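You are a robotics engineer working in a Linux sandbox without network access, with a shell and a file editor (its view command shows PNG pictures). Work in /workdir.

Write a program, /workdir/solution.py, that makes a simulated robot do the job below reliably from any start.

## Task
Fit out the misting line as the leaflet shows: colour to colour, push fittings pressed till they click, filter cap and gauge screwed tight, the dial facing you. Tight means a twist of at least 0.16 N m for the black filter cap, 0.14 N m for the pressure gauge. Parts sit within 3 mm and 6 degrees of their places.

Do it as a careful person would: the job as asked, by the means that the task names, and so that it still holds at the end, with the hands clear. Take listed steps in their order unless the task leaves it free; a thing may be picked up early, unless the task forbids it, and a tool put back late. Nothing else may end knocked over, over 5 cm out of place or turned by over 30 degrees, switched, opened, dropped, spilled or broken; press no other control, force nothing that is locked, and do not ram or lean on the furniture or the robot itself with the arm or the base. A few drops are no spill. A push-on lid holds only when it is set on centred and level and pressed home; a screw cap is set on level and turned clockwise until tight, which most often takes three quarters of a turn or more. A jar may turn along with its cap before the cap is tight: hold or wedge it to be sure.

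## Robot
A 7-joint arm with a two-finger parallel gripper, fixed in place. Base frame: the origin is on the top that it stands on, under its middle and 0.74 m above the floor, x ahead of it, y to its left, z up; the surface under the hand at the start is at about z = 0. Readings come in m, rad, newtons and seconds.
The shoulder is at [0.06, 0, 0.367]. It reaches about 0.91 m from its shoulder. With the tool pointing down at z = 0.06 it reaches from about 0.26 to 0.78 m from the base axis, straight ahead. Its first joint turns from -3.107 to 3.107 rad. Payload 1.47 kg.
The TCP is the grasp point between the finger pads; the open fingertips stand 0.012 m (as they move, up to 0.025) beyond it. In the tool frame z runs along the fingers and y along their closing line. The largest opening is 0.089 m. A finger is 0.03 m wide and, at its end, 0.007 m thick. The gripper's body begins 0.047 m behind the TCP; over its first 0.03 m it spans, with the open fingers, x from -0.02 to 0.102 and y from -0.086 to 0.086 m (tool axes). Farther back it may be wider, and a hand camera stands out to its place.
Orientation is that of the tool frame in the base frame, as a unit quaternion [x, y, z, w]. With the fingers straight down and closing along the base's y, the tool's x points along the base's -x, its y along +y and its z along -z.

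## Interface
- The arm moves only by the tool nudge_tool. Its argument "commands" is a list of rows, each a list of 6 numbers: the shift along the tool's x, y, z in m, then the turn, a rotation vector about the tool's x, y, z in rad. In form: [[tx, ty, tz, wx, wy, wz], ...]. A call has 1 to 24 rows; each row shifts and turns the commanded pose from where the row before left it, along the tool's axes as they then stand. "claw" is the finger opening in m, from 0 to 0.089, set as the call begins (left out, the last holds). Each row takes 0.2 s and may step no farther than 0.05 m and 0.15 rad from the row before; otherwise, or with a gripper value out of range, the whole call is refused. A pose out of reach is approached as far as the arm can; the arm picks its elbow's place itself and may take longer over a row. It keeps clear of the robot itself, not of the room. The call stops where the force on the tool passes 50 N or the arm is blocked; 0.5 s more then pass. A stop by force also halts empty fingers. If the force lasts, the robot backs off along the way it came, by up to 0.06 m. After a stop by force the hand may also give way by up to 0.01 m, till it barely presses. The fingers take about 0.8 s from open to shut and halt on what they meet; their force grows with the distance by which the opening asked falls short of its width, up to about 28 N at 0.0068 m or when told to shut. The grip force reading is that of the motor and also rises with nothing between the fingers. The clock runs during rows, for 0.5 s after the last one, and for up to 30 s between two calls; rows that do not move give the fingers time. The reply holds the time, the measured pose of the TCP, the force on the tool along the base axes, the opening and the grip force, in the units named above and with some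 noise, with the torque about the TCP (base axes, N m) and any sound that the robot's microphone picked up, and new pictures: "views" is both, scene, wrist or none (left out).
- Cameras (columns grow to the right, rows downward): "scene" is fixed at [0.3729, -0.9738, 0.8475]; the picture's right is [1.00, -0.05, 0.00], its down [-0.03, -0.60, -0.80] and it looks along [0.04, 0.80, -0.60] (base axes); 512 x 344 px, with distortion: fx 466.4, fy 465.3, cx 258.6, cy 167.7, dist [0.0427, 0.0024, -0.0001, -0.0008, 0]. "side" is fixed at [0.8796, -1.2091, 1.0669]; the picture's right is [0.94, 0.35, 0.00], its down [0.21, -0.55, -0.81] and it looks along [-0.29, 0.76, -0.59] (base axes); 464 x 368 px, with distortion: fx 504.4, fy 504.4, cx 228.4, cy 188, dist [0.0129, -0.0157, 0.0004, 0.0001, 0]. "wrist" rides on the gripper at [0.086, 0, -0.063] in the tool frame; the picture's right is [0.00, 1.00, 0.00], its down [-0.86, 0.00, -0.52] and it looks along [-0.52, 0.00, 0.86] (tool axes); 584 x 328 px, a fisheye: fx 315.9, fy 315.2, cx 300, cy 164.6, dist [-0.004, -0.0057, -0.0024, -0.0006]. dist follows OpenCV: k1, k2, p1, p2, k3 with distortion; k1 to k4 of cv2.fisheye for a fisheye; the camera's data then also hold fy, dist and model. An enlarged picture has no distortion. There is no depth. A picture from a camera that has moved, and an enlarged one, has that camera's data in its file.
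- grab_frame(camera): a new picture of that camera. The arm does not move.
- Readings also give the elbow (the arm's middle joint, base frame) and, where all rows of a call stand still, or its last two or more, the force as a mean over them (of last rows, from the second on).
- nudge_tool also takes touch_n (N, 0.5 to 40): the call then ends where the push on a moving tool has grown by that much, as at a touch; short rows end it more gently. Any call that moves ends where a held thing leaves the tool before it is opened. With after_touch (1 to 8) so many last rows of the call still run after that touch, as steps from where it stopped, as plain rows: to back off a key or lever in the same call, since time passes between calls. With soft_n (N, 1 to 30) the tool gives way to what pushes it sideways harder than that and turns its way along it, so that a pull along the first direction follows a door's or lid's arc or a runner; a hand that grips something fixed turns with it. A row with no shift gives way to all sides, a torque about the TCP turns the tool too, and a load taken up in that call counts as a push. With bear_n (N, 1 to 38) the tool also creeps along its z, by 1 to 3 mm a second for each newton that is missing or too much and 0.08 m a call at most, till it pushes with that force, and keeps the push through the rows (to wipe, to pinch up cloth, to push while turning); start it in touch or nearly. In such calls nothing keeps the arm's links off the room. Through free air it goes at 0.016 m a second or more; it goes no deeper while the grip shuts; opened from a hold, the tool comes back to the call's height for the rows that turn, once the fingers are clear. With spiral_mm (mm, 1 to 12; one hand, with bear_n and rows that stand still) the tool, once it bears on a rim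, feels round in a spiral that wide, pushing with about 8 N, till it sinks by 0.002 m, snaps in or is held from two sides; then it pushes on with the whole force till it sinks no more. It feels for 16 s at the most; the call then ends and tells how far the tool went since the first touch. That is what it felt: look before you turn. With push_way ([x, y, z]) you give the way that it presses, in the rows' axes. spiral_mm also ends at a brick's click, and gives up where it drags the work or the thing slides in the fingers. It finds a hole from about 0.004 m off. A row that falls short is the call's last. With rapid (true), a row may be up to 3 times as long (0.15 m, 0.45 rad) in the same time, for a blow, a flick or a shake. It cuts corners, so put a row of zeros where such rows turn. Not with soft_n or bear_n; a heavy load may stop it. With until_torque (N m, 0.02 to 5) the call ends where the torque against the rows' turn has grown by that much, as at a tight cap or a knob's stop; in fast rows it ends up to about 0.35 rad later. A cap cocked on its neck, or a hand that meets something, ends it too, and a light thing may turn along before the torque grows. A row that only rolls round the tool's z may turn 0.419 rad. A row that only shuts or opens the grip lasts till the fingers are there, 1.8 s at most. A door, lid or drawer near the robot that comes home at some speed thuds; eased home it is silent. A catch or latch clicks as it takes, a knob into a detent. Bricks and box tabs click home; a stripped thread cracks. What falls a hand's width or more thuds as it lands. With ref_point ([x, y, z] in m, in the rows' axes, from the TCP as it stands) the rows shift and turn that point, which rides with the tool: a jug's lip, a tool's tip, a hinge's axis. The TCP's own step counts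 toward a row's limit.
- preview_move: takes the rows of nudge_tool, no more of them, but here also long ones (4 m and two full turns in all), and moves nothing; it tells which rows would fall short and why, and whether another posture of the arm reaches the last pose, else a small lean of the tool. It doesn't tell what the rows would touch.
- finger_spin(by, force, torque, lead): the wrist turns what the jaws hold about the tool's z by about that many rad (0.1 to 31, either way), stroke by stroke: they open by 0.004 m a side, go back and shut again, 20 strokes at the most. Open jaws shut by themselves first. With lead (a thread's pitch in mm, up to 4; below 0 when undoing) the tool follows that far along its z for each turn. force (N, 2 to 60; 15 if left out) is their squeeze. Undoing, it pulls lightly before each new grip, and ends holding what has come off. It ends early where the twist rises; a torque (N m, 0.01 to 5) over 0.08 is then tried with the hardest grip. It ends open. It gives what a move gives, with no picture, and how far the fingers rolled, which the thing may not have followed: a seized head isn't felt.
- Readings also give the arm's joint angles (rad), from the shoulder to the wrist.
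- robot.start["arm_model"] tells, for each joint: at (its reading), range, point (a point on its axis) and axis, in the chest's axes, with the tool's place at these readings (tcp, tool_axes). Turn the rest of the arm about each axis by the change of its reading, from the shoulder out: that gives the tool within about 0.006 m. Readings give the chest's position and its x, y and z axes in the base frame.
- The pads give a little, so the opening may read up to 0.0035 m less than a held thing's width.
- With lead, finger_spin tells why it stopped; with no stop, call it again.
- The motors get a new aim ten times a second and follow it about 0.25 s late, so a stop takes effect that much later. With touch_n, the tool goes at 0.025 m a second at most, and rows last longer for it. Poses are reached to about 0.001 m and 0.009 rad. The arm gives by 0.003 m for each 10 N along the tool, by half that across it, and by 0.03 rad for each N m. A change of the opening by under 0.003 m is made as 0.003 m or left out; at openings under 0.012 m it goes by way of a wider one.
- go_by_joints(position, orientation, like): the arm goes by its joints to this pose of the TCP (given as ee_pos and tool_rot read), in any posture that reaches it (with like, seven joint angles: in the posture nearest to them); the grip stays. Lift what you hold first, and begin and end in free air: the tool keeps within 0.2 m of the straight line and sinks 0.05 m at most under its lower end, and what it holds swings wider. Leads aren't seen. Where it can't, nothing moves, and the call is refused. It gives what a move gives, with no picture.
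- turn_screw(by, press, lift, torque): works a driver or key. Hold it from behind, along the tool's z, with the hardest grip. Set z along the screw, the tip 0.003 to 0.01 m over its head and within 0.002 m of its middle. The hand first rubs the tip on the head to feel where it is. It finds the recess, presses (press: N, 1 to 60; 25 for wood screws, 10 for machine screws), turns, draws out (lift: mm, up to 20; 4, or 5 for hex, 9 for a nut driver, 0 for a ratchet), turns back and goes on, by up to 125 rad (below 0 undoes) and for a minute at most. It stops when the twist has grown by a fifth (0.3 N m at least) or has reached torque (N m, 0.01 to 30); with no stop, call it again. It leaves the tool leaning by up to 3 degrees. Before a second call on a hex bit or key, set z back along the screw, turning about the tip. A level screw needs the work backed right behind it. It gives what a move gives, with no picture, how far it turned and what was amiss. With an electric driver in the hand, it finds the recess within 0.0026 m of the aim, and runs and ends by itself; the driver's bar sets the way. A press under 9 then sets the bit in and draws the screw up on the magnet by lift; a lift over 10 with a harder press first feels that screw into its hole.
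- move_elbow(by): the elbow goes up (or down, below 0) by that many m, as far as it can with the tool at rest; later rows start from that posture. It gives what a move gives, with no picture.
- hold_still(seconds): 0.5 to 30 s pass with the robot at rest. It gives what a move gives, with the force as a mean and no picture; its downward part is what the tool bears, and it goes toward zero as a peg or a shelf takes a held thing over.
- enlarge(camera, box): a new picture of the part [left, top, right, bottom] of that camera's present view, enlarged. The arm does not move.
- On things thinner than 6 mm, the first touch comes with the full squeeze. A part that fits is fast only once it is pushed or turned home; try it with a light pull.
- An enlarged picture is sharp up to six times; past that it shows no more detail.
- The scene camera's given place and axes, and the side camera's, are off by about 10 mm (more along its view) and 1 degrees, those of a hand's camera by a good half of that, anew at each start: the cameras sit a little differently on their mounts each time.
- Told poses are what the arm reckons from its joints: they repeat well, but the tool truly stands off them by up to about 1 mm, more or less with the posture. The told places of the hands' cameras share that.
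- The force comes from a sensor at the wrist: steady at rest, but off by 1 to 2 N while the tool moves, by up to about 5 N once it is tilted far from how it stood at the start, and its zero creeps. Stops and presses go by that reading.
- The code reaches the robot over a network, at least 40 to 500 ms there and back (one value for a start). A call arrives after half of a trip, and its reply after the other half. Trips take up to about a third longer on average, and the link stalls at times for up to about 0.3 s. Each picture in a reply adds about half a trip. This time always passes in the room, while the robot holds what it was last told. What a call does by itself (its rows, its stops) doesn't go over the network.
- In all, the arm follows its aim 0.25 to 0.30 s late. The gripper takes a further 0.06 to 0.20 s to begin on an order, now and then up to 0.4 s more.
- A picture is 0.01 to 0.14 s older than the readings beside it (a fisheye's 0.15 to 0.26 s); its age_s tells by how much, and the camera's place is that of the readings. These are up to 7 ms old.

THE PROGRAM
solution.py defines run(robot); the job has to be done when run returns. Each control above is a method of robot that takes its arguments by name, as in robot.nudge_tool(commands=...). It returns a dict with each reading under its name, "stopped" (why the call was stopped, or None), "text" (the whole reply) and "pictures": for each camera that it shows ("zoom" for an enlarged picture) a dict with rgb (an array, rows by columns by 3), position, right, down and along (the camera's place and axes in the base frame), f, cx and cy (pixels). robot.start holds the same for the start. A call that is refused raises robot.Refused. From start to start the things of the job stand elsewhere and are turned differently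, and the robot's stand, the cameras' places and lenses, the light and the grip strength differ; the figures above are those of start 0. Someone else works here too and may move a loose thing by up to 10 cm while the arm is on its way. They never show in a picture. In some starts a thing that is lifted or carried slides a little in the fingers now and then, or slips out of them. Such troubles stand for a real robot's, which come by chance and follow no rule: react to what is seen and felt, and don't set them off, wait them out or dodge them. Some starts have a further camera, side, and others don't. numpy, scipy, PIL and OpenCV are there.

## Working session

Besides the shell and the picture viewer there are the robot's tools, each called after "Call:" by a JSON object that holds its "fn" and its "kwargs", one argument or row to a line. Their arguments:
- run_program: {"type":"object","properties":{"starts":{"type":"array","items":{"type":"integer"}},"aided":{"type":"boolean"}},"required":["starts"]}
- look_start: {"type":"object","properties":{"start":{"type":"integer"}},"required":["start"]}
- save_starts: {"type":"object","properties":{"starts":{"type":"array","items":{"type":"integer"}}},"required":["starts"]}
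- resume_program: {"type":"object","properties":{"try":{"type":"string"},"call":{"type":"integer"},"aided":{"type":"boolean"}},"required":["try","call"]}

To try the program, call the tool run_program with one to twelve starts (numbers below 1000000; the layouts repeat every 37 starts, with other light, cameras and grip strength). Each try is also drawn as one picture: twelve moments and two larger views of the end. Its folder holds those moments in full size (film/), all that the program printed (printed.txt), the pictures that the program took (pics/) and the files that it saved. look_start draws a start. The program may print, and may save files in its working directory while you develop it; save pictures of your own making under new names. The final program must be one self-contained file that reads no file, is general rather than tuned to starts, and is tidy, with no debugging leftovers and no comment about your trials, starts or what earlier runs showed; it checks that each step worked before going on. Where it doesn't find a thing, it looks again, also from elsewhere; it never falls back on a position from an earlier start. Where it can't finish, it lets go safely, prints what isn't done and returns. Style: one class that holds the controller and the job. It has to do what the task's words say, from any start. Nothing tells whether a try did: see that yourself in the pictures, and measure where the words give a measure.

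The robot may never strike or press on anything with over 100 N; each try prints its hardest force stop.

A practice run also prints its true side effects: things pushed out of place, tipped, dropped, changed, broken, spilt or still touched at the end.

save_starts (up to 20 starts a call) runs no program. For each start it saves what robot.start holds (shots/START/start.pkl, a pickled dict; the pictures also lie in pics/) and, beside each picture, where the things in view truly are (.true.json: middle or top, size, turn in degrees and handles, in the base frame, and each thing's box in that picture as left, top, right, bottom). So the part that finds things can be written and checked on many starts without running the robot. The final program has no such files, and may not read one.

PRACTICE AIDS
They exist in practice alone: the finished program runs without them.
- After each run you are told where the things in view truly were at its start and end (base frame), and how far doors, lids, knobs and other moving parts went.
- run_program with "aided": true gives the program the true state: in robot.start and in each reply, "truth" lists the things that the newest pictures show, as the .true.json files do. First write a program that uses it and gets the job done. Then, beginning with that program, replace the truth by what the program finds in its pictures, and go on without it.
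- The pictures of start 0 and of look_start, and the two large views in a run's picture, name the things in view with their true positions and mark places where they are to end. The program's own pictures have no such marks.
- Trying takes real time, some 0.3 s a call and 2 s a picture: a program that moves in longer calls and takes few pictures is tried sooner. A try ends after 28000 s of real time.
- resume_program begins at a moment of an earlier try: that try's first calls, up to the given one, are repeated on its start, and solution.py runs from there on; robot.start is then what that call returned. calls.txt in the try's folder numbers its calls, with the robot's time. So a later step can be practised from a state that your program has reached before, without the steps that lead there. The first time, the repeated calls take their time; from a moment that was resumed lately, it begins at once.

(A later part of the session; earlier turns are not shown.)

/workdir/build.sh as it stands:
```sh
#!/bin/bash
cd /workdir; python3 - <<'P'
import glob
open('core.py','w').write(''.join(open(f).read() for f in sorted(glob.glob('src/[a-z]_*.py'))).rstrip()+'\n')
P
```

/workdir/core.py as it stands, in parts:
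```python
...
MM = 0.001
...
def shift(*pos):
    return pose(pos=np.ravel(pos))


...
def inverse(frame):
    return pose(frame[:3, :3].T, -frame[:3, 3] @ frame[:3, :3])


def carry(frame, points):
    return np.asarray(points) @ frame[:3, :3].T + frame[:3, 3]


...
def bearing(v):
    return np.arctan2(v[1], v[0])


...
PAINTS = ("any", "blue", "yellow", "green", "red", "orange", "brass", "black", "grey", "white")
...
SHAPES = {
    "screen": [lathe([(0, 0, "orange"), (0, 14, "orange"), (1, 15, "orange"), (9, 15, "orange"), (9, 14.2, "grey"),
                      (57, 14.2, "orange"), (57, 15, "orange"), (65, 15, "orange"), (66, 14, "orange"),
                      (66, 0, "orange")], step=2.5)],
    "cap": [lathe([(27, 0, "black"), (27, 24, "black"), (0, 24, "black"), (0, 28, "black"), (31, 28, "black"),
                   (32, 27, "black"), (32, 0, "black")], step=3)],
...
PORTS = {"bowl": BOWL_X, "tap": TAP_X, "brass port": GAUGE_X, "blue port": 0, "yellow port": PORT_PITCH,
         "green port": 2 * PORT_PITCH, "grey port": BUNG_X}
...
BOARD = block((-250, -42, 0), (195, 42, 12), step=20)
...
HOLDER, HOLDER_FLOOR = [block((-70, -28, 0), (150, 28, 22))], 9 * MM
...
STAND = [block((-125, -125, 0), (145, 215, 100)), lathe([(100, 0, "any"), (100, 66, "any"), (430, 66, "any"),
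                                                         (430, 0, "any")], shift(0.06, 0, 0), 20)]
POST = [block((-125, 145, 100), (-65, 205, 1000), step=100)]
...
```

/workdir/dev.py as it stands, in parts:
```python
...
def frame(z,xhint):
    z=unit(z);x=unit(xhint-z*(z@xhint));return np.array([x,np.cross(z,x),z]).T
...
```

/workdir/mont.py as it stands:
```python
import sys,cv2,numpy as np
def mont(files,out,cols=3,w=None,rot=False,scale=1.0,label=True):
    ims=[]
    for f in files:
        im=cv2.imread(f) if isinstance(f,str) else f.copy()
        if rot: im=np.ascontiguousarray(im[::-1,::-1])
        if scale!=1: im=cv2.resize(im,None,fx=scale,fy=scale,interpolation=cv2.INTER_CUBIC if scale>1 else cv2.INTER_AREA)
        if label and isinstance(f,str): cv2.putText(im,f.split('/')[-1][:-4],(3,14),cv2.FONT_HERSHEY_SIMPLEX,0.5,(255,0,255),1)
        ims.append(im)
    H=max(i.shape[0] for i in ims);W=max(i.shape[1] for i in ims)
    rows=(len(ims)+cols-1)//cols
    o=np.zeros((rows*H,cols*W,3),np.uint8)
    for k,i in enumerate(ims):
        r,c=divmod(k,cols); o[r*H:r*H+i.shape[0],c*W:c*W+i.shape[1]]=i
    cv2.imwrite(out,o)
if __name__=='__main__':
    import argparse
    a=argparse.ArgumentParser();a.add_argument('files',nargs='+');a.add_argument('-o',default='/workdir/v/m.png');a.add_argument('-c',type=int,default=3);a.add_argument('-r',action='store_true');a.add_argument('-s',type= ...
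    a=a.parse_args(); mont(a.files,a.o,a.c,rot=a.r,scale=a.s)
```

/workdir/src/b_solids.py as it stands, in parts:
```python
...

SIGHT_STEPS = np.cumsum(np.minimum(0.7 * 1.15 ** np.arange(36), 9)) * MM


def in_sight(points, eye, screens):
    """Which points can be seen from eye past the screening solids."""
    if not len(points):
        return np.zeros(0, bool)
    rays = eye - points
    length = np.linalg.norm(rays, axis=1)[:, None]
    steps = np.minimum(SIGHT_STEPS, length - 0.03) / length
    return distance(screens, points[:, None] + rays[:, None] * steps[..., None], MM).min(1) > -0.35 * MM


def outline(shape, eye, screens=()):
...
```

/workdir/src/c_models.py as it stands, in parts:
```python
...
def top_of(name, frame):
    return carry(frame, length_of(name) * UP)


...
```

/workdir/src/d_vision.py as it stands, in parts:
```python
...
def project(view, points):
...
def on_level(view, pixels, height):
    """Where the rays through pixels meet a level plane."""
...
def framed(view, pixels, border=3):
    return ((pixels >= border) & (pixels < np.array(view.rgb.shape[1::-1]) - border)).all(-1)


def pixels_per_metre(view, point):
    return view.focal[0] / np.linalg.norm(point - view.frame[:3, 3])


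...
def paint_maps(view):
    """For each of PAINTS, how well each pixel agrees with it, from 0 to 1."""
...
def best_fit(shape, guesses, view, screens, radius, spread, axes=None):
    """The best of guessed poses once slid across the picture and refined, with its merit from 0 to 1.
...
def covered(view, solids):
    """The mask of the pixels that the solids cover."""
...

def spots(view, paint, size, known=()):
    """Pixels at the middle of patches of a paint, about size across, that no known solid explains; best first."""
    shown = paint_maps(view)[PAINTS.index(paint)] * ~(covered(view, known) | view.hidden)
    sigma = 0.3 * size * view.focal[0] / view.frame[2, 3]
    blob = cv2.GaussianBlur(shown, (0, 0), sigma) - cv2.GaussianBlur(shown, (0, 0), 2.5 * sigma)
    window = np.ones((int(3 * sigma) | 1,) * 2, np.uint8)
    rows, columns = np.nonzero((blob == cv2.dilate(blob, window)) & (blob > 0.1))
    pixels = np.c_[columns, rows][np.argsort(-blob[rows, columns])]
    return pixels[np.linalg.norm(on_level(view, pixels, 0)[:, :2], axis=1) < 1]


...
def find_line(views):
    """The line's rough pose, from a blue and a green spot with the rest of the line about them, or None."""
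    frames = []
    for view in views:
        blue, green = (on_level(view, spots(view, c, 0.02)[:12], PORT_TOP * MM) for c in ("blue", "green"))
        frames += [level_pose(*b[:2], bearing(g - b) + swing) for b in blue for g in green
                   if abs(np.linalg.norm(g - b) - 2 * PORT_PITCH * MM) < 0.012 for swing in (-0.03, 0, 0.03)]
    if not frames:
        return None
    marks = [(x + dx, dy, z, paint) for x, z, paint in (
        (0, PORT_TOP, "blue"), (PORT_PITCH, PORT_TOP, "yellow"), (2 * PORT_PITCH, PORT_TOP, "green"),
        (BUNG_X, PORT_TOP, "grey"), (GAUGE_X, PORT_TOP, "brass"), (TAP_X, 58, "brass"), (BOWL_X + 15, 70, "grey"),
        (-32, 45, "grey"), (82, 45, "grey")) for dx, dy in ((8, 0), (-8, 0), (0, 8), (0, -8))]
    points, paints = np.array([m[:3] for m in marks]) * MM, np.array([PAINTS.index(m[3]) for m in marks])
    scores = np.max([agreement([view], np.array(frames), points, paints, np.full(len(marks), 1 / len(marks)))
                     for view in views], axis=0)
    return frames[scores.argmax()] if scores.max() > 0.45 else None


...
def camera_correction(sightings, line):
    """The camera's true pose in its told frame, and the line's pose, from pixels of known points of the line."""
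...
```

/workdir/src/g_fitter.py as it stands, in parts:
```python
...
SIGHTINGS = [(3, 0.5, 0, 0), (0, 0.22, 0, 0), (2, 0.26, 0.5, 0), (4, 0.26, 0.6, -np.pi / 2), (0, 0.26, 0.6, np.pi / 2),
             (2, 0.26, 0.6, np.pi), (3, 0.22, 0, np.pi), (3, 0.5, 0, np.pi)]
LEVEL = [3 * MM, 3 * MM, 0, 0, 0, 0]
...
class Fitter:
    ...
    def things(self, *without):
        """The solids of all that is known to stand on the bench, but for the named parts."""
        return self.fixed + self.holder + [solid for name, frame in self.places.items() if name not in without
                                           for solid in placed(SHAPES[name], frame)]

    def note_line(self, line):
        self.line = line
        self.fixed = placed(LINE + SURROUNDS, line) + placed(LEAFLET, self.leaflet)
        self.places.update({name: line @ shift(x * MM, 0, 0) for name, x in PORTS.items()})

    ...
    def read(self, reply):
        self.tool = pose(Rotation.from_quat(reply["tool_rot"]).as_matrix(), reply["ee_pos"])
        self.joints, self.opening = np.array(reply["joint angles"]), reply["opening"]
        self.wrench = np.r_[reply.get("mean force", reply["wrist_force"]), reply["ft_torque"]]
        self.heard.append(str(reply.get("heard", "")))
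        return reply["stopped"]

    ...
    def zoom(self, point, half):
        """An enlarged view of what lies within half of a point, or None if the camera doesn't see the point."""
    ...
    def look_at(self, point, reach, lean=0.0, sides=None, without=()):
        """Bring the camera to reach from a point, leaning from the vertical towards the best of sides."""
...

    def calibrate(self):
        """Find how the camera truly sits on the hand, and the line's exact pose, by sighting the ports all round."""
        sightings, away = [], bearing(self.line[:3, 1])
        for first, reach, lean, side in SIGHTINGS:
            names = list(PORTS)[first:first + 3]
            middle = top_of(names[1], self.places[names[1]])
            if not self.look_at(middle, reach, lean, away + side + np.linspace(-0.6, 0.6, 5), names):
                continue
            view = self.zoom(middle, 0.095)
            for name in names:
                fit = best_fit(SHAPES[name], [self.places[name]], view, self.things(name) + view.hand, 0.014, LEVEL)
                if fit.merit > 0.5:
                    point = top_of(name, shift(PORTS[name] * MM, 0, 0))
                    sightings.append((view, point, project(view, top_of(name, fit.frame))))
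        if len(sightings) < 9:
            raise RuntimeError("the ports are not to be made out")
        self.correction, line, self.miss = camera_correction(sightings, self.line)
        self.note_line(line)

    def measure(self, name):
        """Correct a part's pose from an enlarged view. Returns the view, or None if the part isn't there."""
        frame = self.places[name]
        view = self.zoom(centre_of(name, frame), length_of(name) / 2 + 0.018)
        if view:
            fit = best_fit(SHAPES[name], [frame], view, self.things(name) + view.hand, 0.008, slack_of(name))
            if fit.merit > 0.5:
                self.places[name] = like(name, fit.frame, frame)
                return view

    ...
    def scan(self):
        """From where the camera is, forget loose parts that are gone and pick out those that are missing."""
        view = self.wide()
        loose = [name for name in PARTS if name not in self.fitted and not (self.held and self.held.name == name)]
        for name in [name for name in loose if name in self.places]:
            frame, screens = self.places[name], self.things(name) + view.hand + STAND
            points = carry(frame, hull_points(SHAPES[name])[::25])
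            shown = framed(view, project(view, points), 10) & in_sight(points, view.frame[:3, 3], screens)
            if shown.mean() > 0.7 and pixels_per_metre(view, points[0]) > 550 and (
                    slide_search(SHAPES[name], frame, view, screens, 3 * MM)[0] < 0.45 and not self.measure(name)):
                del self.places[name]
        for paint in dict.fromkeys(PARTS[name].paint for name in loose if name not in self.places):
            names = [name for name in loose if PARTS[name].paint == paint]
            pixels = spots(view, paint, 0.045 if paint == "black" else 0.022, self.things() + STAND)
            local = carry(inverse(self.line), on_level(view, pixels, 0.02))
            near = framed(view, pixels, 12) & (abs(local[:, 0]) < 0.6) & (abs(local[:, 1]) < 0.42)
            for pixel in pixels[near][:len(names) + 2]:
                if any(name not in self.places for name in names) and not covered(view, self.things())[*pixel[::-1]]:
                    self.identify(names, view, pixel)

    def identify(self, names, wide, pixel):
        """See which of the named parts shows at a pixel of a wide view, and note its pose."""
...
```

Call:
{"fn": "run_program", "kwargs": {
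  "starts": [0,1],
  "aided": true
}}

```text
start 0: the program ran to its end; ended at 248 s after 180 calls; force stops 0; side effects: mist gauge is still touched; picture: runs/016_start0/film.png
truly, at the start (base frame, m): filter screen middle [0.322, 0.163, 0.033], turned -127.0 degrees; black filter cap middle [0.311, 0.347, 0.016], turned 86.0 degrees; pressure gauge middle [0.331, 0.011, 0.021], turned -148.0 degrees; red tap knob middle [0.452, 0.231, 0.013], turned -164.0 degrees; white bung middle [0.333, 0.232, 0.013], turned 130.0 degrees; blue riser middle [0.443, 0.13, 0.046], turned -43.0 degrees; yellow riser middle [0.48, 0.096, 0.056], turned -43.0 degrees; green riser middle [0.407, 0.164, 0.066], turned -43.0 degrees; blue check valve middle [0.429, -0.239, 0.013], turned 124.0 degrees; yellow check valve middle [0.625, -0.143, 0.013], turned -10.0 degrees; green check valve middle [0.545, -0.236, 0.013], turned -113.0 degrees; blue mist nozzle middle [0.591, -0.06, 0.009], turned -174.0 degrees; yellow mist nozzle middle [0.71, 0.003, 0.009], turned 9.0 degrees; green mist nozzle middle [0.661, -0.053, 0.009], turned 119.0 degrees; riser holder middle [0.473, 0.103, 0.011], turned -43.0 degrees; misting leaflet middle [0.612, 0.272, 0.133], turned -45.0 degrees
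truly, at the end (base frame, m): filter screen middle [0.322, 0.163, 0.033], turned -127.0 degrees; black filter cap middle [0.311, 0.347, 0.016], turned 86.0 degrees; pressure gauge middle [0.353, 0.048, 0.103], turned -90.0 degrees; red tap knob middle [0.452, 0.231, 0.013], turned -164.0 degrees; white bung middle [0.333, 0.232, 0.013], turned 130.0 degrees; blue riser middle [0.443, 0.13, 0.046], turned -43.0 degrees; yellow riser middle [0.48, 0.096, 0.056], turned -43.0 degrees; green riser middle [0.407, 0.164, 0.066], turned -43.0 degrees; blue check valve middle [0.429, -0.239, 0.013], turned 124.0 degrees; yellow check valve middle [0.625, -0.143, 0.013], turned -10.0 degrees; green check valve middle [0.545, -0.236, 0.013], turned -113.0 degrees; blue mist nozzle middle [0.591, -0.06, 0.009], turned -174.0 degrees; yellow mist nozzle middle [0.71, 0.003, 0.009], turned 9.0 degrees; green mist nozzle middle [0.661, -0.053, 0.009], turned 119.0 degrees; riser holder middle [0.473, 0.103, 0.011], turned -43.0 degrees; bung holder middle [0.14, 0.211, 0.01], turned -45.0 degrees
cor [ 2.5218 -0.8192  0.4923  4.8468  4.5899 -0.9837] miss 0.06 line [0.3984 0.0023 0.    ] -44.89802266629178
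missing ['bung', 'yellow riser']
screen [0 0 0]; cap [0 1 0]; knob [ 1  0 -1]; blue riser [1 0 0]; yellow nozzle [1 1 0]; yellow valve [1 1 0]; green nozzle [1 0 0]; blue valve [1 0 0]; blue nozzle [0 0 0]; green riser [0 1 0]; gauge [ 0  1 -2]; green valve [1 1 0]
True
real 256 robot 195 calls 180

start 1: the program ran to its end; ended at 252 s after 158 calls; force stops 0; side effects: mist gauge is still touched; picture: runs/016_start1/film.png
truly, at the start (base frame, m): filter screen middle [0.158, 0.383, 0.033], turned 122.0 degrees; black filter cap middle [0.228, 0.312, 0.016], turned -36.0 degrees; pressure gauge middle [0.566, 0.022, 0.01], turned -149.0 degrees; red tap knob middle [0.301, 0.418, 0.013], turned 114.0 degrees; white bung middle [0.195, 0.107, 0.013], turned -63.0 degrees; blue riser middle [0.384, 0.2, 0.046], turned -45.0 degrees; yellow riser middle [0.419, 0.165, 0.056], turned -45.0 degrees; green riser middle [0.349, 0.235, 0.066], turned -45.0 degrees; blue check valve middle [0.248, -0.035, 0.013], turned 119.0 degrees; yellow check valve middle [0.528, 0.154, 0.013], turned -164.0 degrees; green check valve middle [0.308, -0.137, 0.013], turned -123.0 degrees; blue mist nozzle middle [0.52, 0.05, 0.009], turned 74.0 degrees; yellow mist nozzle middle [0.414, 0.071, 0.009], turned -100.0 degrees; green mist nozzle middle [0.507, -0.051, 0.009], turned -102.0 degrees; riser holder middle [0.412, 0.172, 0.011], turned -45.0 degrees; misting leaflet middle [0.582, 0.298, 0.133], turned -45.0 degrees
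truly, at the end (base frame, m): filter screen middle [0.158, 0.383, 0.033], turned 122.0 degrees; black filter cap middle [0.228, 0.312, 0.016], turned -36.0 degrees; pressure gauge middle [0.282, 0.119, 0.103], turned -105.0 degrees; red tap knob middle [0.301, 0.418, 0.013], turned 114.0 degrees; white bung middle [0.195, 0.107, 0.013], turned -63.0 degrees; blue riser middle [0.384, 0.2, 0.046], turned -45.0 degrees; yellow riser middle [0.419, 0.165, 0.056], turned -45.0 degrees; green riser middle [0.349, 0.235, 0.066], turned -45.0 degrees; blue check valve middle [0.248, -0.035, 0.013], turned 119.0 degrees; yellow check valve middle [0.528, 0.154, 0.013], turned -164.0 degrees; green check valve middle [0.308, -0.137, 0.013], turned -123.0 degrees; blue mist nozzle middle [0.52, 0.05, 0.009], turned 74.0 degrees; yellow mist nozzle middle [0.414, 0.071, 0.009], turned -100.0 degrees; green mist nozzle middle [0.507, -0.051, 0.009], turned -102.0 degrees; riser holder middle [0.412, 0.172, 0.011], turned -45.0 degrees; bung holder middle [0.069, 0.281, 0.01], turned -45.0 degrees
cor [  5.4891  -5.6088  -3.5584  -6.5095 -11.0543  14.4712] miss 0.16 line [ 0.3264  0.0717 -0.0003] -45.197905760965035
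missing ['yellow riser']
screen [ 1 -1  0]; knob [-1 -1 -1]; bung [ 0 -2  0]; blue riser [ 0 -2  0]; green riser [ 0 -2  0]; gauge [-1  0 -5]; yellow nozzle [ 0 -2  0]; yellow valve [-1 -1  0]; blue valve [-2  0  0]; blue nozzle [-1 -1  0]; green nozzle [-2 -2  0]; cap [-431 -141   12]; green valve [ 0 -1  0]
True
real 225 robot 181 calls 158
```

```bash
cd /workdir && grep -v "go_by\|nudge\|> route\|travel\|^<" runs/016_start1/log.txt | cut -c1-110 | sed -n 9,48p; grep -h "yellow riser\|fit cap" runs/016_start1/log.txt | cut -c1-100 | awk '$0!~/m0.[0123]/'; echo; grep -h "yellow riser\|fit bung" runs/016_start0/log.txt | cut -c1-100 | awk '$0!~/m0.[012]/'
```

```text
> look_at 0.5 0
  #16 enlarge [240, 106, 359, 225]
    fit blue port m0.90 p1.00 s0.82 [323.9  70.   -0. ] [0. 0. 1.]
    fit yellow port m0.94 p0.98 s0.90 [362.7  32.   -0. ] [0. 0. 1.]
    fit green port m0.90 p1.00 s0.81 [401.7  -6.1  -0. ] [0. 0. 1.]
> look_at 0.22 0
> look_at 0.26 0.5
  #20 enlarge [185, 48, 416, 279]
    fit brass port m0.82 p0.95 s0.70 [275.6 118.7  -0. ] [0. 0. 1.]
    fit blue port m0.85 p0.93 s0.77 [321.7  73.9  -0. ] [0. 0. 1.]
    fit yellow port m0.79 p0.73 s0.80 [360.8  35.8  -0. ] [0. 0. 1.]
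> look_at 0.26 0.6
  #23 enlarge [185, 49, 415, 279]
    fit yellow port m0.92 p0.96 s0.87 [361.2  35.5  -0. ] [0. 0. 1.]
    fit green port m0.88 p0.96 s0.79 [400.2  -2.4  -0. ] [0. 0. 1.]
    fit grey port m0.68 p0.63 s0.65 [435.8 -36.9  -0. ] [0. 0. 1.]
> look_at 0.26 0.6
  #27 enlarge [185, 48, 415, 278]
    fit bowl m0.73 p0.70 s0.70 [187.  203.7  -0. ] [0. 0. 1.]
    fit tap m0.82 p0.92 s0.71 [233.5 158.8   0. ] [0. 0. 1.]
    fit brass port m0.92 p0.96 s0.87 [279.8 114.1  -0. ] [0. 0. 1.]
> look_at 0.26 0.6
  #33 enlarge [185, 50, 415, 280]
    fit brass port m0.80 p0.89 s0.71 [282.9 120.5  -0. ] [0. 0. 1.]
    fit blue port m0.90 p0.99 s0.81 [329.2  75.6  -0. ] [0. 0. 1.]
    fit yellow port m0.90 p0.98 s0.82 [368.4  37.7  -0. ] [0. 0. 1.]
> look_at 0.22 0
  #36 enlarge [162, 26, 435, 299]
    fit blue port m0.81 p0.98 s0.66 [330.3  74.   -0. ] [0. 0. 1.]
    fit yellow port m0.87 p0.98 s0.78 [369.   36.4  -0. ] [0. 0. 1.]
    fit green port m0.67 p0.97 s0.46 [407.3  -1.5  -0. ] [0. 0. 1.]
> look_at 0.5 0
  #40 enlarge [240, 106, 359, 225]
    fit blue port m0.86 p1.00 s0.74 [327.1  72.7  -0. ] [0. 0. 1.]
    fit yellow port m0.94 p0.99 s0.90 [366.   34.6  -0. ] [0. 0. 1.]
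    fit green port m0.87 p1.00 s0.76 [405.   -3.5  -0. ] [0. 0. 1.]
> search
> look_at 0.5
> scan
  #44 grab_frame 
    fit cap m0.75 p0.92 s0.61 [228.1 309.9  -0.1] [-0.001  0.004  1.   ]
    fit cap m0.61 p0.65 s0.51 [-230.8  160.2   28. ] [ 0.268 -0.963  0.003]
    fit cap m0.46 p0.50 s0.35 [227.9 310.7  -0.1] [-0.003  0.002  1.   ]
    fit cap m0.46 p0.51 s0.35 [227.3 310.4   0. ] [0.001 0.002 1.   ]
    fit cap m0.64 p0.71 s0.54 [-198.9  152.6   28. ] [ 0.101  0.995 -0.003]
    fit cap m0.61 p0.61 s0.54 [-204.9  155.5   28. ] [ 0.123  0.992 -0.002]

    fit bung m0.83 p0.98 s0.71 [333.6 232.4   0. ] [0.    0.002 1.   ]
    fit yellow riser m0.74 p0.65 s0.75 [481.  96.   9.] [-0.007  0.005  1.   ]
    fit yellow riser m0.35 p0.28 s0.29 [479.8  96.4   9. ] [-0.004  0.006  1.   ]
    fit yellow riser m0.47 p0.73 s0.28 [ 622.5 -144.7   94. ] [ 0.002  0.002 -1.   ]
    fit bung m0.47 p0.43 s0.41 [333.3 232.3   0. ] [-0.     0.002  1.   ]
    fit bung m0.46 p0.42 s0.39 [333.5 232.4  -0. ] [-0.002  0.     1.   ]
```

```bash
cd /workdir && ls runs/016_start0/pics/*wrist.png | sed -n 5,16p > /tmp/l; python3 mont.py -o v/a.png -c 3 $(cat /tmp/l)
```

```text
(no output)
```

View /workdir/v/a.png

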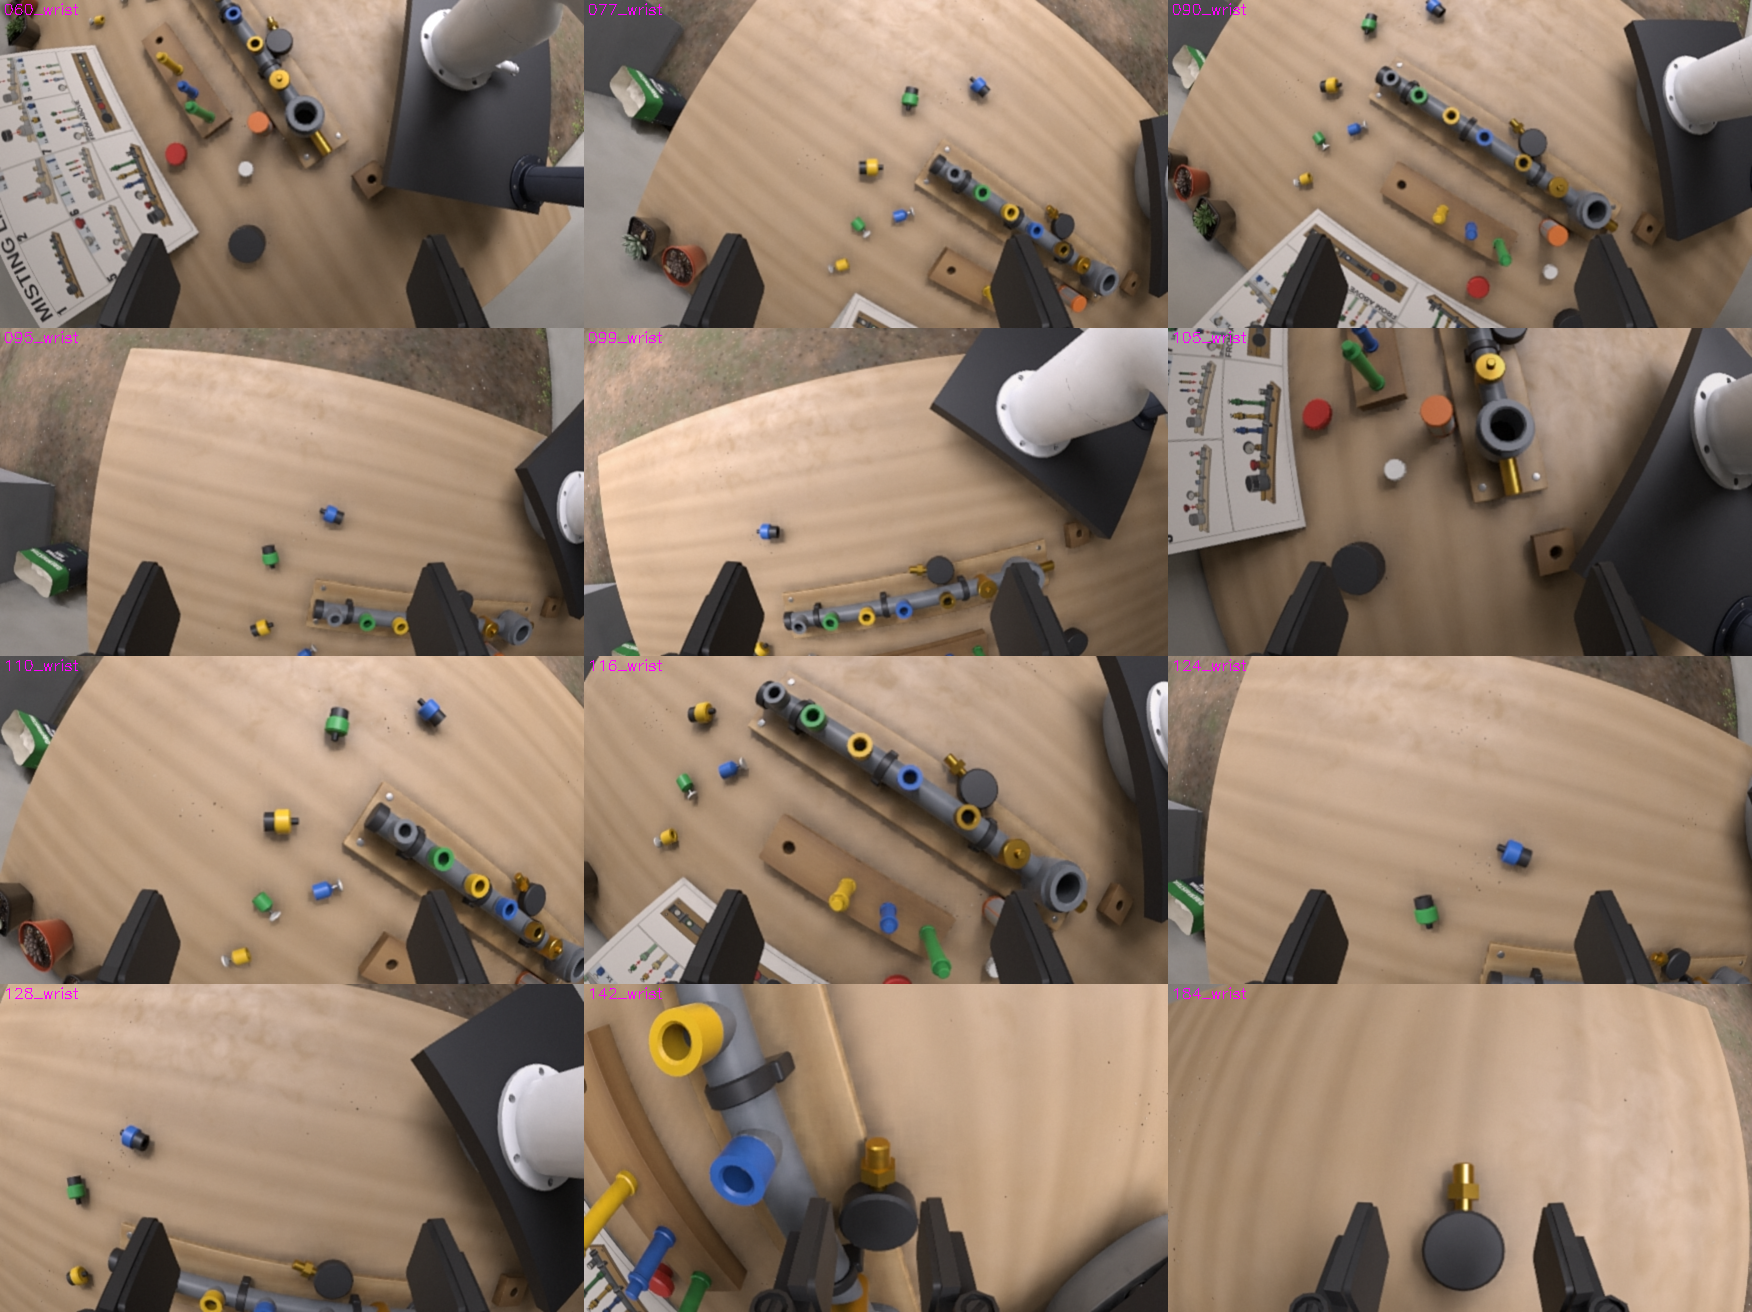

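```bash
cd /workdir && python3 - <<'P'
s=open('src/b_solids.py').read()
s=s.replace('''SIGHT_STEPS = np.cumsum(np.minimum(0.7 * 1.15 ** np.arange(36), 9)) * MM
''','''# A line of sight is probed finely where it leaves a thing, and again where it passes the hand.
SIGHT_STEPS = np.cumsum(np.minimum(0.7 * 1.15 ** np.arange(36), 9)) * MM
HAND_STEPS = np.arange(50, 135, 7) * MM
''')
s=s.replace('''    steps = np.minimum(SIGHT_STEPS, length - 0.03) / length
''','''    steps = np.minimum(SIGHT_STEPS, length - 0.03) / length
    if length.min() > SIGHT_STEPS[-1]:
        steps = np.c_[steps, 1 - HAND_STEPS / length]
''')
open('src/b_solids.py','w').write(s)
s=open('src/g_fitter.py').read()
a=s.index('    def calibrate'); b=s.index('    def measure(')
s=s[:a]+'''    def calibrate(self):
        """Find how the camera truly sits on the hand, and the line's exact pose, by sighting the ports all round."""
        shots, away = [], bearing(self.line[:3, 1])
        for first, reach, lean, side in SIGHTINGS:
            names = list(PORTS)[first:first + 3]
            middle = top_of(names[1], self.places[names[1]])
            if self.look_at(middle, reach, lean, away + side + np.linspace(-0.9, 0.9, 7), names):
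                view = self.zoom(middle, 0.095)
                shots += [(view, name) for name in names]
        for radius in (0.016, 0.003):
            sightings = []
            for view, name in shots:
                view.frame = view.told @ self.correction
                fit = best_fit(SHAPES[name], [self.places[name]], view, self.things(name) + view.hand, radius, LEVEL)
                if fit.merit > 0.55:
                    point = top_of(name, shift(PORTS[name] * MM, 0, 0))
                    sightings.append((view, point, project(view, top_of(name, fit.frame))))
            if len(sightings) < 9:
                raise RuntimeError("the ports are not to be made out")
            self.correction, line, self.miss = camera_correction(sightings, self.line)
            self.note_line(line)

'''+s[b:]
s=s.replace('''            if shown.mean() > 0.7 and pixels_per_metre(view, points[0]) > 550 and (''','''            if shown.mean() > 0.7 and np.linalg.norm(points[0] - view.frame[:3, 3]) < 0.33 and (''')
s=s.replace('''            pixels = spots(view, paint, 0.045 if paint == "black" else 0.022, self.things() + STAND)
            local = carry(inverse(self.line), on_level(view, pixels, 0.02))
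            near = framed(view, pixels, 12) & (abs(local[:, 0]) < 0.6) & (abs(local[:, 1]) < 0.42)
            for pixel in pixels[near][:len(names) + 2]:
                if any(name not in self.places for name in names) and not covered(view, self.things())[*pixel[::-1]]:
                    self.identify(names, view, pixel)
''','''            pixels = spots(view, paint, 0.045 if paint == "black" else 0.022, self.explained(view))
            points = on_level(view, pixels, 0.02)
            near = (abs(carry(inverse(self.line), points)[:, :2]) < [0.6, 0.42]).all(1) & (points[:, 0] > -0.08)
            for pixel in pixels[near & framed(view, pixels, 12)][:len(names) + 2]:
                if any(name not in self.places for name in names) and not self.explained(view)[pixel[1], pixel[0]]:
                    self.identify(names, view, pixel)

    def explained(self, view):
        """The mask of the pixels that show known things other than wood."""
        wood = [solid.half for solid in HOLDER + [BOARD]]
        solids = [solid for solid in self.things() if not any(solid.half is half for half in wood)]
        return covered(view, solids + STAND + POST) | view.hidden
''')
open('src/g_fitter.py','w').write(s)
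s=open('src/d_vision.py').read()
s=s.replace('''def spots(view, paint, size, known=()):
    """Pixels at the middle of patches of a paint, about size across, that no known solid explains; best first."""
    shown = paint_maps(view)[PAINTS.index(paint)] * ~(covered(view, known) | view.hidden)''','''def spots(view, paint, size, ignored):
    """Pixels at the middle of patches of a paint, about size across, outside the ignored pixels; best first."""
    shown = paint_maps(view)[PAINTS.index(paint)] * ~ignored''')
s=s.replace("spots(view, c, 0.02)","spots(view, c, 0.02, view.hidden)")
open('src/d_vision.py','w').write(s)
P
python3 - <<'P'
import re
s=open('/workdir/src/g_fitter.py').read()
s=s.replace('''        wood = [solid.half for solid in HOLDER + [BOARD]]
        solids = [solid for solid in self.things() if not any(solid.half is half for half in wood)]
        return covered''','''        solids = [solid for solid in self.things() if solid.section is not None or solid.bounds[1, 2] > 0.03]
        return covered''')
open('/workdir/src/g_fitter.py','w').write(s)
P
./build.sh; grep -v "go_by\|> route\|travel\|^<" runs/016_start0/log.txt | cut -c1-210 | tail -n 52
```

```text
  #139 t194 nudge {'claw': 0.0316, 'sum': [0.0, 0.0, 0.0, 0.0, 0.0, 0.0]} [ 589.1 -404.7   29.2] F [-0.14, 0.06, 0.37] [0.0, -0.01, 0.0] op 0.0312  
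  #140 t197 nudge {'touch_n': 8, 'sum': [-0.3, 0.2, -40.0, 0.0, 0.0, 0.0]} [ 589.1 -404.5   69.5] F [-0.2, 0.2, 0.1] [-0.02, -0.02, 0.0] op 0.0312  
> fetch gauge
> examine gauge
> look_at 0.24 0.45
  #141 t198 nudge {'sum': [-0.8, 0.6, -120.0, 0.0, 0.0, 0.0]} [ 589.  -404.6  189. ] F [0.1, 0.0, 0.0] [0.0, 0.01, -0.01] op 0.0312  
  #143 t201 nudge {'sum': [-2.6, -0.1, 20.2, -1.0, -4.0, -1.7]} [ 591.7 -402.8  154.3] F [-0.2, -0.1, 0.1] [0.01, -0.02, 0.0] op 0.0312  
  #144 enlarge [224, 96, 364, 236]
    fit gauge m0.87 p0.92 s0.81 [ 598.1 -412.2    8.6] [-0.768  0.64  -0.015]
> look_at 0.24 0.45
  #145 t202 nudge {'sum': [1.9, 0.1, -19.9, 0.0, 0.0, 0.0]} [ 591.8 -402.5  174.9] F [0.0, -0.2, 0.0] [0.02, 0.01, -0.02] op 0.0312  
  #148 t207 nudge {'sum': [-1.5, -0.2, 19.9, -2.6, 4.6, 0.9]} [ 557.1 -411.1  153.6] F [0.0, -0.2, 0.1] [0.04, 0.01, -0.01] op 0.0312  
  #149 enlarge [224, 97, 363, 236]
    fit gauge m0.77 p0.76 s0.74 [ 599.1 -412.     9.5] [-0.769  0.639 -0.023]
> pick gauge
  #150 t210 nudge {'claw': 0.057999999999999996, 'sum': [0.0, 0.0, 0.0, 0.0, 0.0, 0.0]} [ 557.1 -411.1  153.7] F [-0.01, -0.2, 0.09] [0.03, 0.0, 0.0] op 0.058  
  #151 t211 nudge {'sum': [1.9, 0.1, -19.9, 0.0, 0.0, 0.0]} [ 556.9 -410.6  173.6] F [0.0, 0.0, 0.0] [-0.01, 0.0, -0.01] op 0.058  
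  #155 t218 nudge {'sum': [-72.7, -0.1, 68.6, 0.0, 3.5, 2.6]} [ 557.1 -377.4   79.5] F [0.2, -0.5, 0.1] [0.06, 0.04, 0.02] op 0.058  
> scan
  #156 grab_frame 
  #157 enlarge [199, 137, 390, 328]
    fit gauge m0.93 p0.91 s0.93 [ 598.5 -412.4    9.9] [-0.767  0.641 -0.033]
  #158 t220 nudge {'touch_n': 6, 'sum': [-14.7, 0.7, 13.8, 7.9, 3.7, 5.2]} [ 557.4 -377.8   59.8] F [0.2, -0.2, 0.2] [0.04, 0.05, -0.01] op 0.058  
  #159 t222 nudge {'touch_n': 6, 'sum': [-22.6, 0.9, 20.5, 0.8, 0.5, 2.2]} [ 556.1 -378.    29.5] F [0.3, -0.4, 0.2] [0.06, 0.07, 0.01] op 0.058  
  #160 t223 nudge {'touch_n': 6, 'sum': [0.1, -0.5, 0.4, -1.5, -5.3, -2.3]} [ 557.2 -378.    29.5] F [0.1, -0.4, 0.0] [0.04, 0.01, 0.02] op 0.058  
  #161 t224 nudge {'touch_n': 6, 'sum': [-0.5, 0.2, -0.2, 3.2, 1.5, 3.2]} [ 555.9 -378.2   29.5] F [0.3, -0.5, 0.2] [0.07, 0.05, 0.01] op 0.058  
  #162 t225 nudge {'touch_n': 6, 'sum': [0.1, -0.8, 0.4, 3.2, 1.5, 3.2]} [ 557.1 -377.2   29.3] F [0.2, -0.3, -0.2] [0.01, 0.0, 0.01] op 0.058  
  #163 t227 nudge {'claw': 0.0, 'sum': [0.0, 0.0, 0.0, 0.0, 0.0, 0.0]} [ 557.1 -377.2   29.4] F [0.07, -0.26, 0.1] [0.03, 0.03, 0.02] op 0.0439  
  #164 t229 nudge {'touch_n': 15, 'sum': [21.9, -0.7, -20.5, 0.0, 0.0, 0.0]} [ 557.  -377.5   58.2] F [0.3, -0.4, -0.5] [0.05, 0.05, 0.01] op 0.0439  
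> inspect
  #165 enlarge [174, 92, 410, 328]
    fit gauge m0.90 p0.86 s0.92 [ 599.2 -411.6   38.9] [-0.766  0.642 -0.034]
> present gauge
  #166 t231 nudge {'sum': [102.2, -3.4, -95.6, 0.0, 0.0, 0.0]} [ 557.  -376.2  198.5] F [0.2, -0.3, -0.4] [0.05, 0.04, 0.01] op 0.0439  
  #170 t239 nudge {'sum': [56.3, -1.4, 57.1, 2.4, -0.9, -3.9]} [373.3  50.  139.5] F [-0.5, 0.5, -1.2] [-0.05, -0.01, 0.04] op 0.0439  
> sight_base gauge
  #171 t240 nudge {'sum': [0.0, 0.0, 0.0, 0.0, 0.0, 0.0]} [373.3  49.8 139.4] F [-0.5, 0.46, -1.23] [-0.05, -0.01, 0.04] op 0.0439  
  #172 enlarge [244, 54, 351, 161]
    fit brass port m0.98 p0.95 s1.00 [352.3  48.5   0. ] [0. 0. 1.]
> inspect
  #173 enlarge [174, 92, 410, 328]
    fit gauge m0.75 p0.58 s0.86 [352.2  50.1  85.9] [-0.004 -0.003  1.   ]
  #174 t242 nudge {'touch_n': 5, 'sum': [9.0, 1.4, 8.5, -2.1, -1.1, 2.3]} [373.9  48.3 126.5] F [-0.8, 0.3, -1.0] [-0.04, -0.06, 0.02] op 0.0439  
  #175 t243 nudge {'touch_n': 5, 'sum': [-0.6, -0.1, -0.2, -2.1, -1.1, 2.3]} [373.8  48.4 127.7] F [-0.6, 0.5, -1.0] [-0.05, -0.05, 0.04] op 0.0439  
  #176 t244 nudge {'touch_n': 5, 'sum': [0.3, 0.0, 0.6, 2.6, -3.8, -1.9]} [373.4  48.4 126.6] F [-0.1, 0.5, -1.1] [-0.05, 0.02, 0.04] op 0.0439  
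  #177 t245 nudge {'touch_n': 5, 'sum': [-0.2, 0.0, -0.5, -0.3, 0.7, 1.5]} [373.   48.5 127.2] F [-0.4, 0.7, -1.2] [-0.08, 0.01, 0.06] op 0.0439  
> inspect
  #178 enlarge [174, 92, 410, 328]
    fit gauge m0.75 p0.56 s0.86 [351.5  48.4  73.6] [0.    0.002 1.   ]
  #179 t246 nudge {'touch_n': 5, 'sum': [4.7, 0.1, 3.9, 2.7, 1.6, 1.9]} [374.   48.4 120.9] F [-0.8, 0.6, -1.2] [-0.08, -0.05, 0.05] op 0.0439  
  #180 t248 nudge {'touch_n': 5, 'sum': [-0.4, 0.0, 0.2, 2.7, 1.6, 1.9]} [373.9  48.3 120.9] F [-0.8, 0.5, -1.1] [-0.06, -0.05, 0.04] op 0.0439  
CHECKPOINT pre gauge 180
```

```bash
cd /workdir && python3 mont.py -o v/a.png -c 4 -s 0.8 $(ls runs/016_start0/fit_*|tail -8) $(ls runs/016_start1/fit_*|tail -4)
```

```text
(no output)
```

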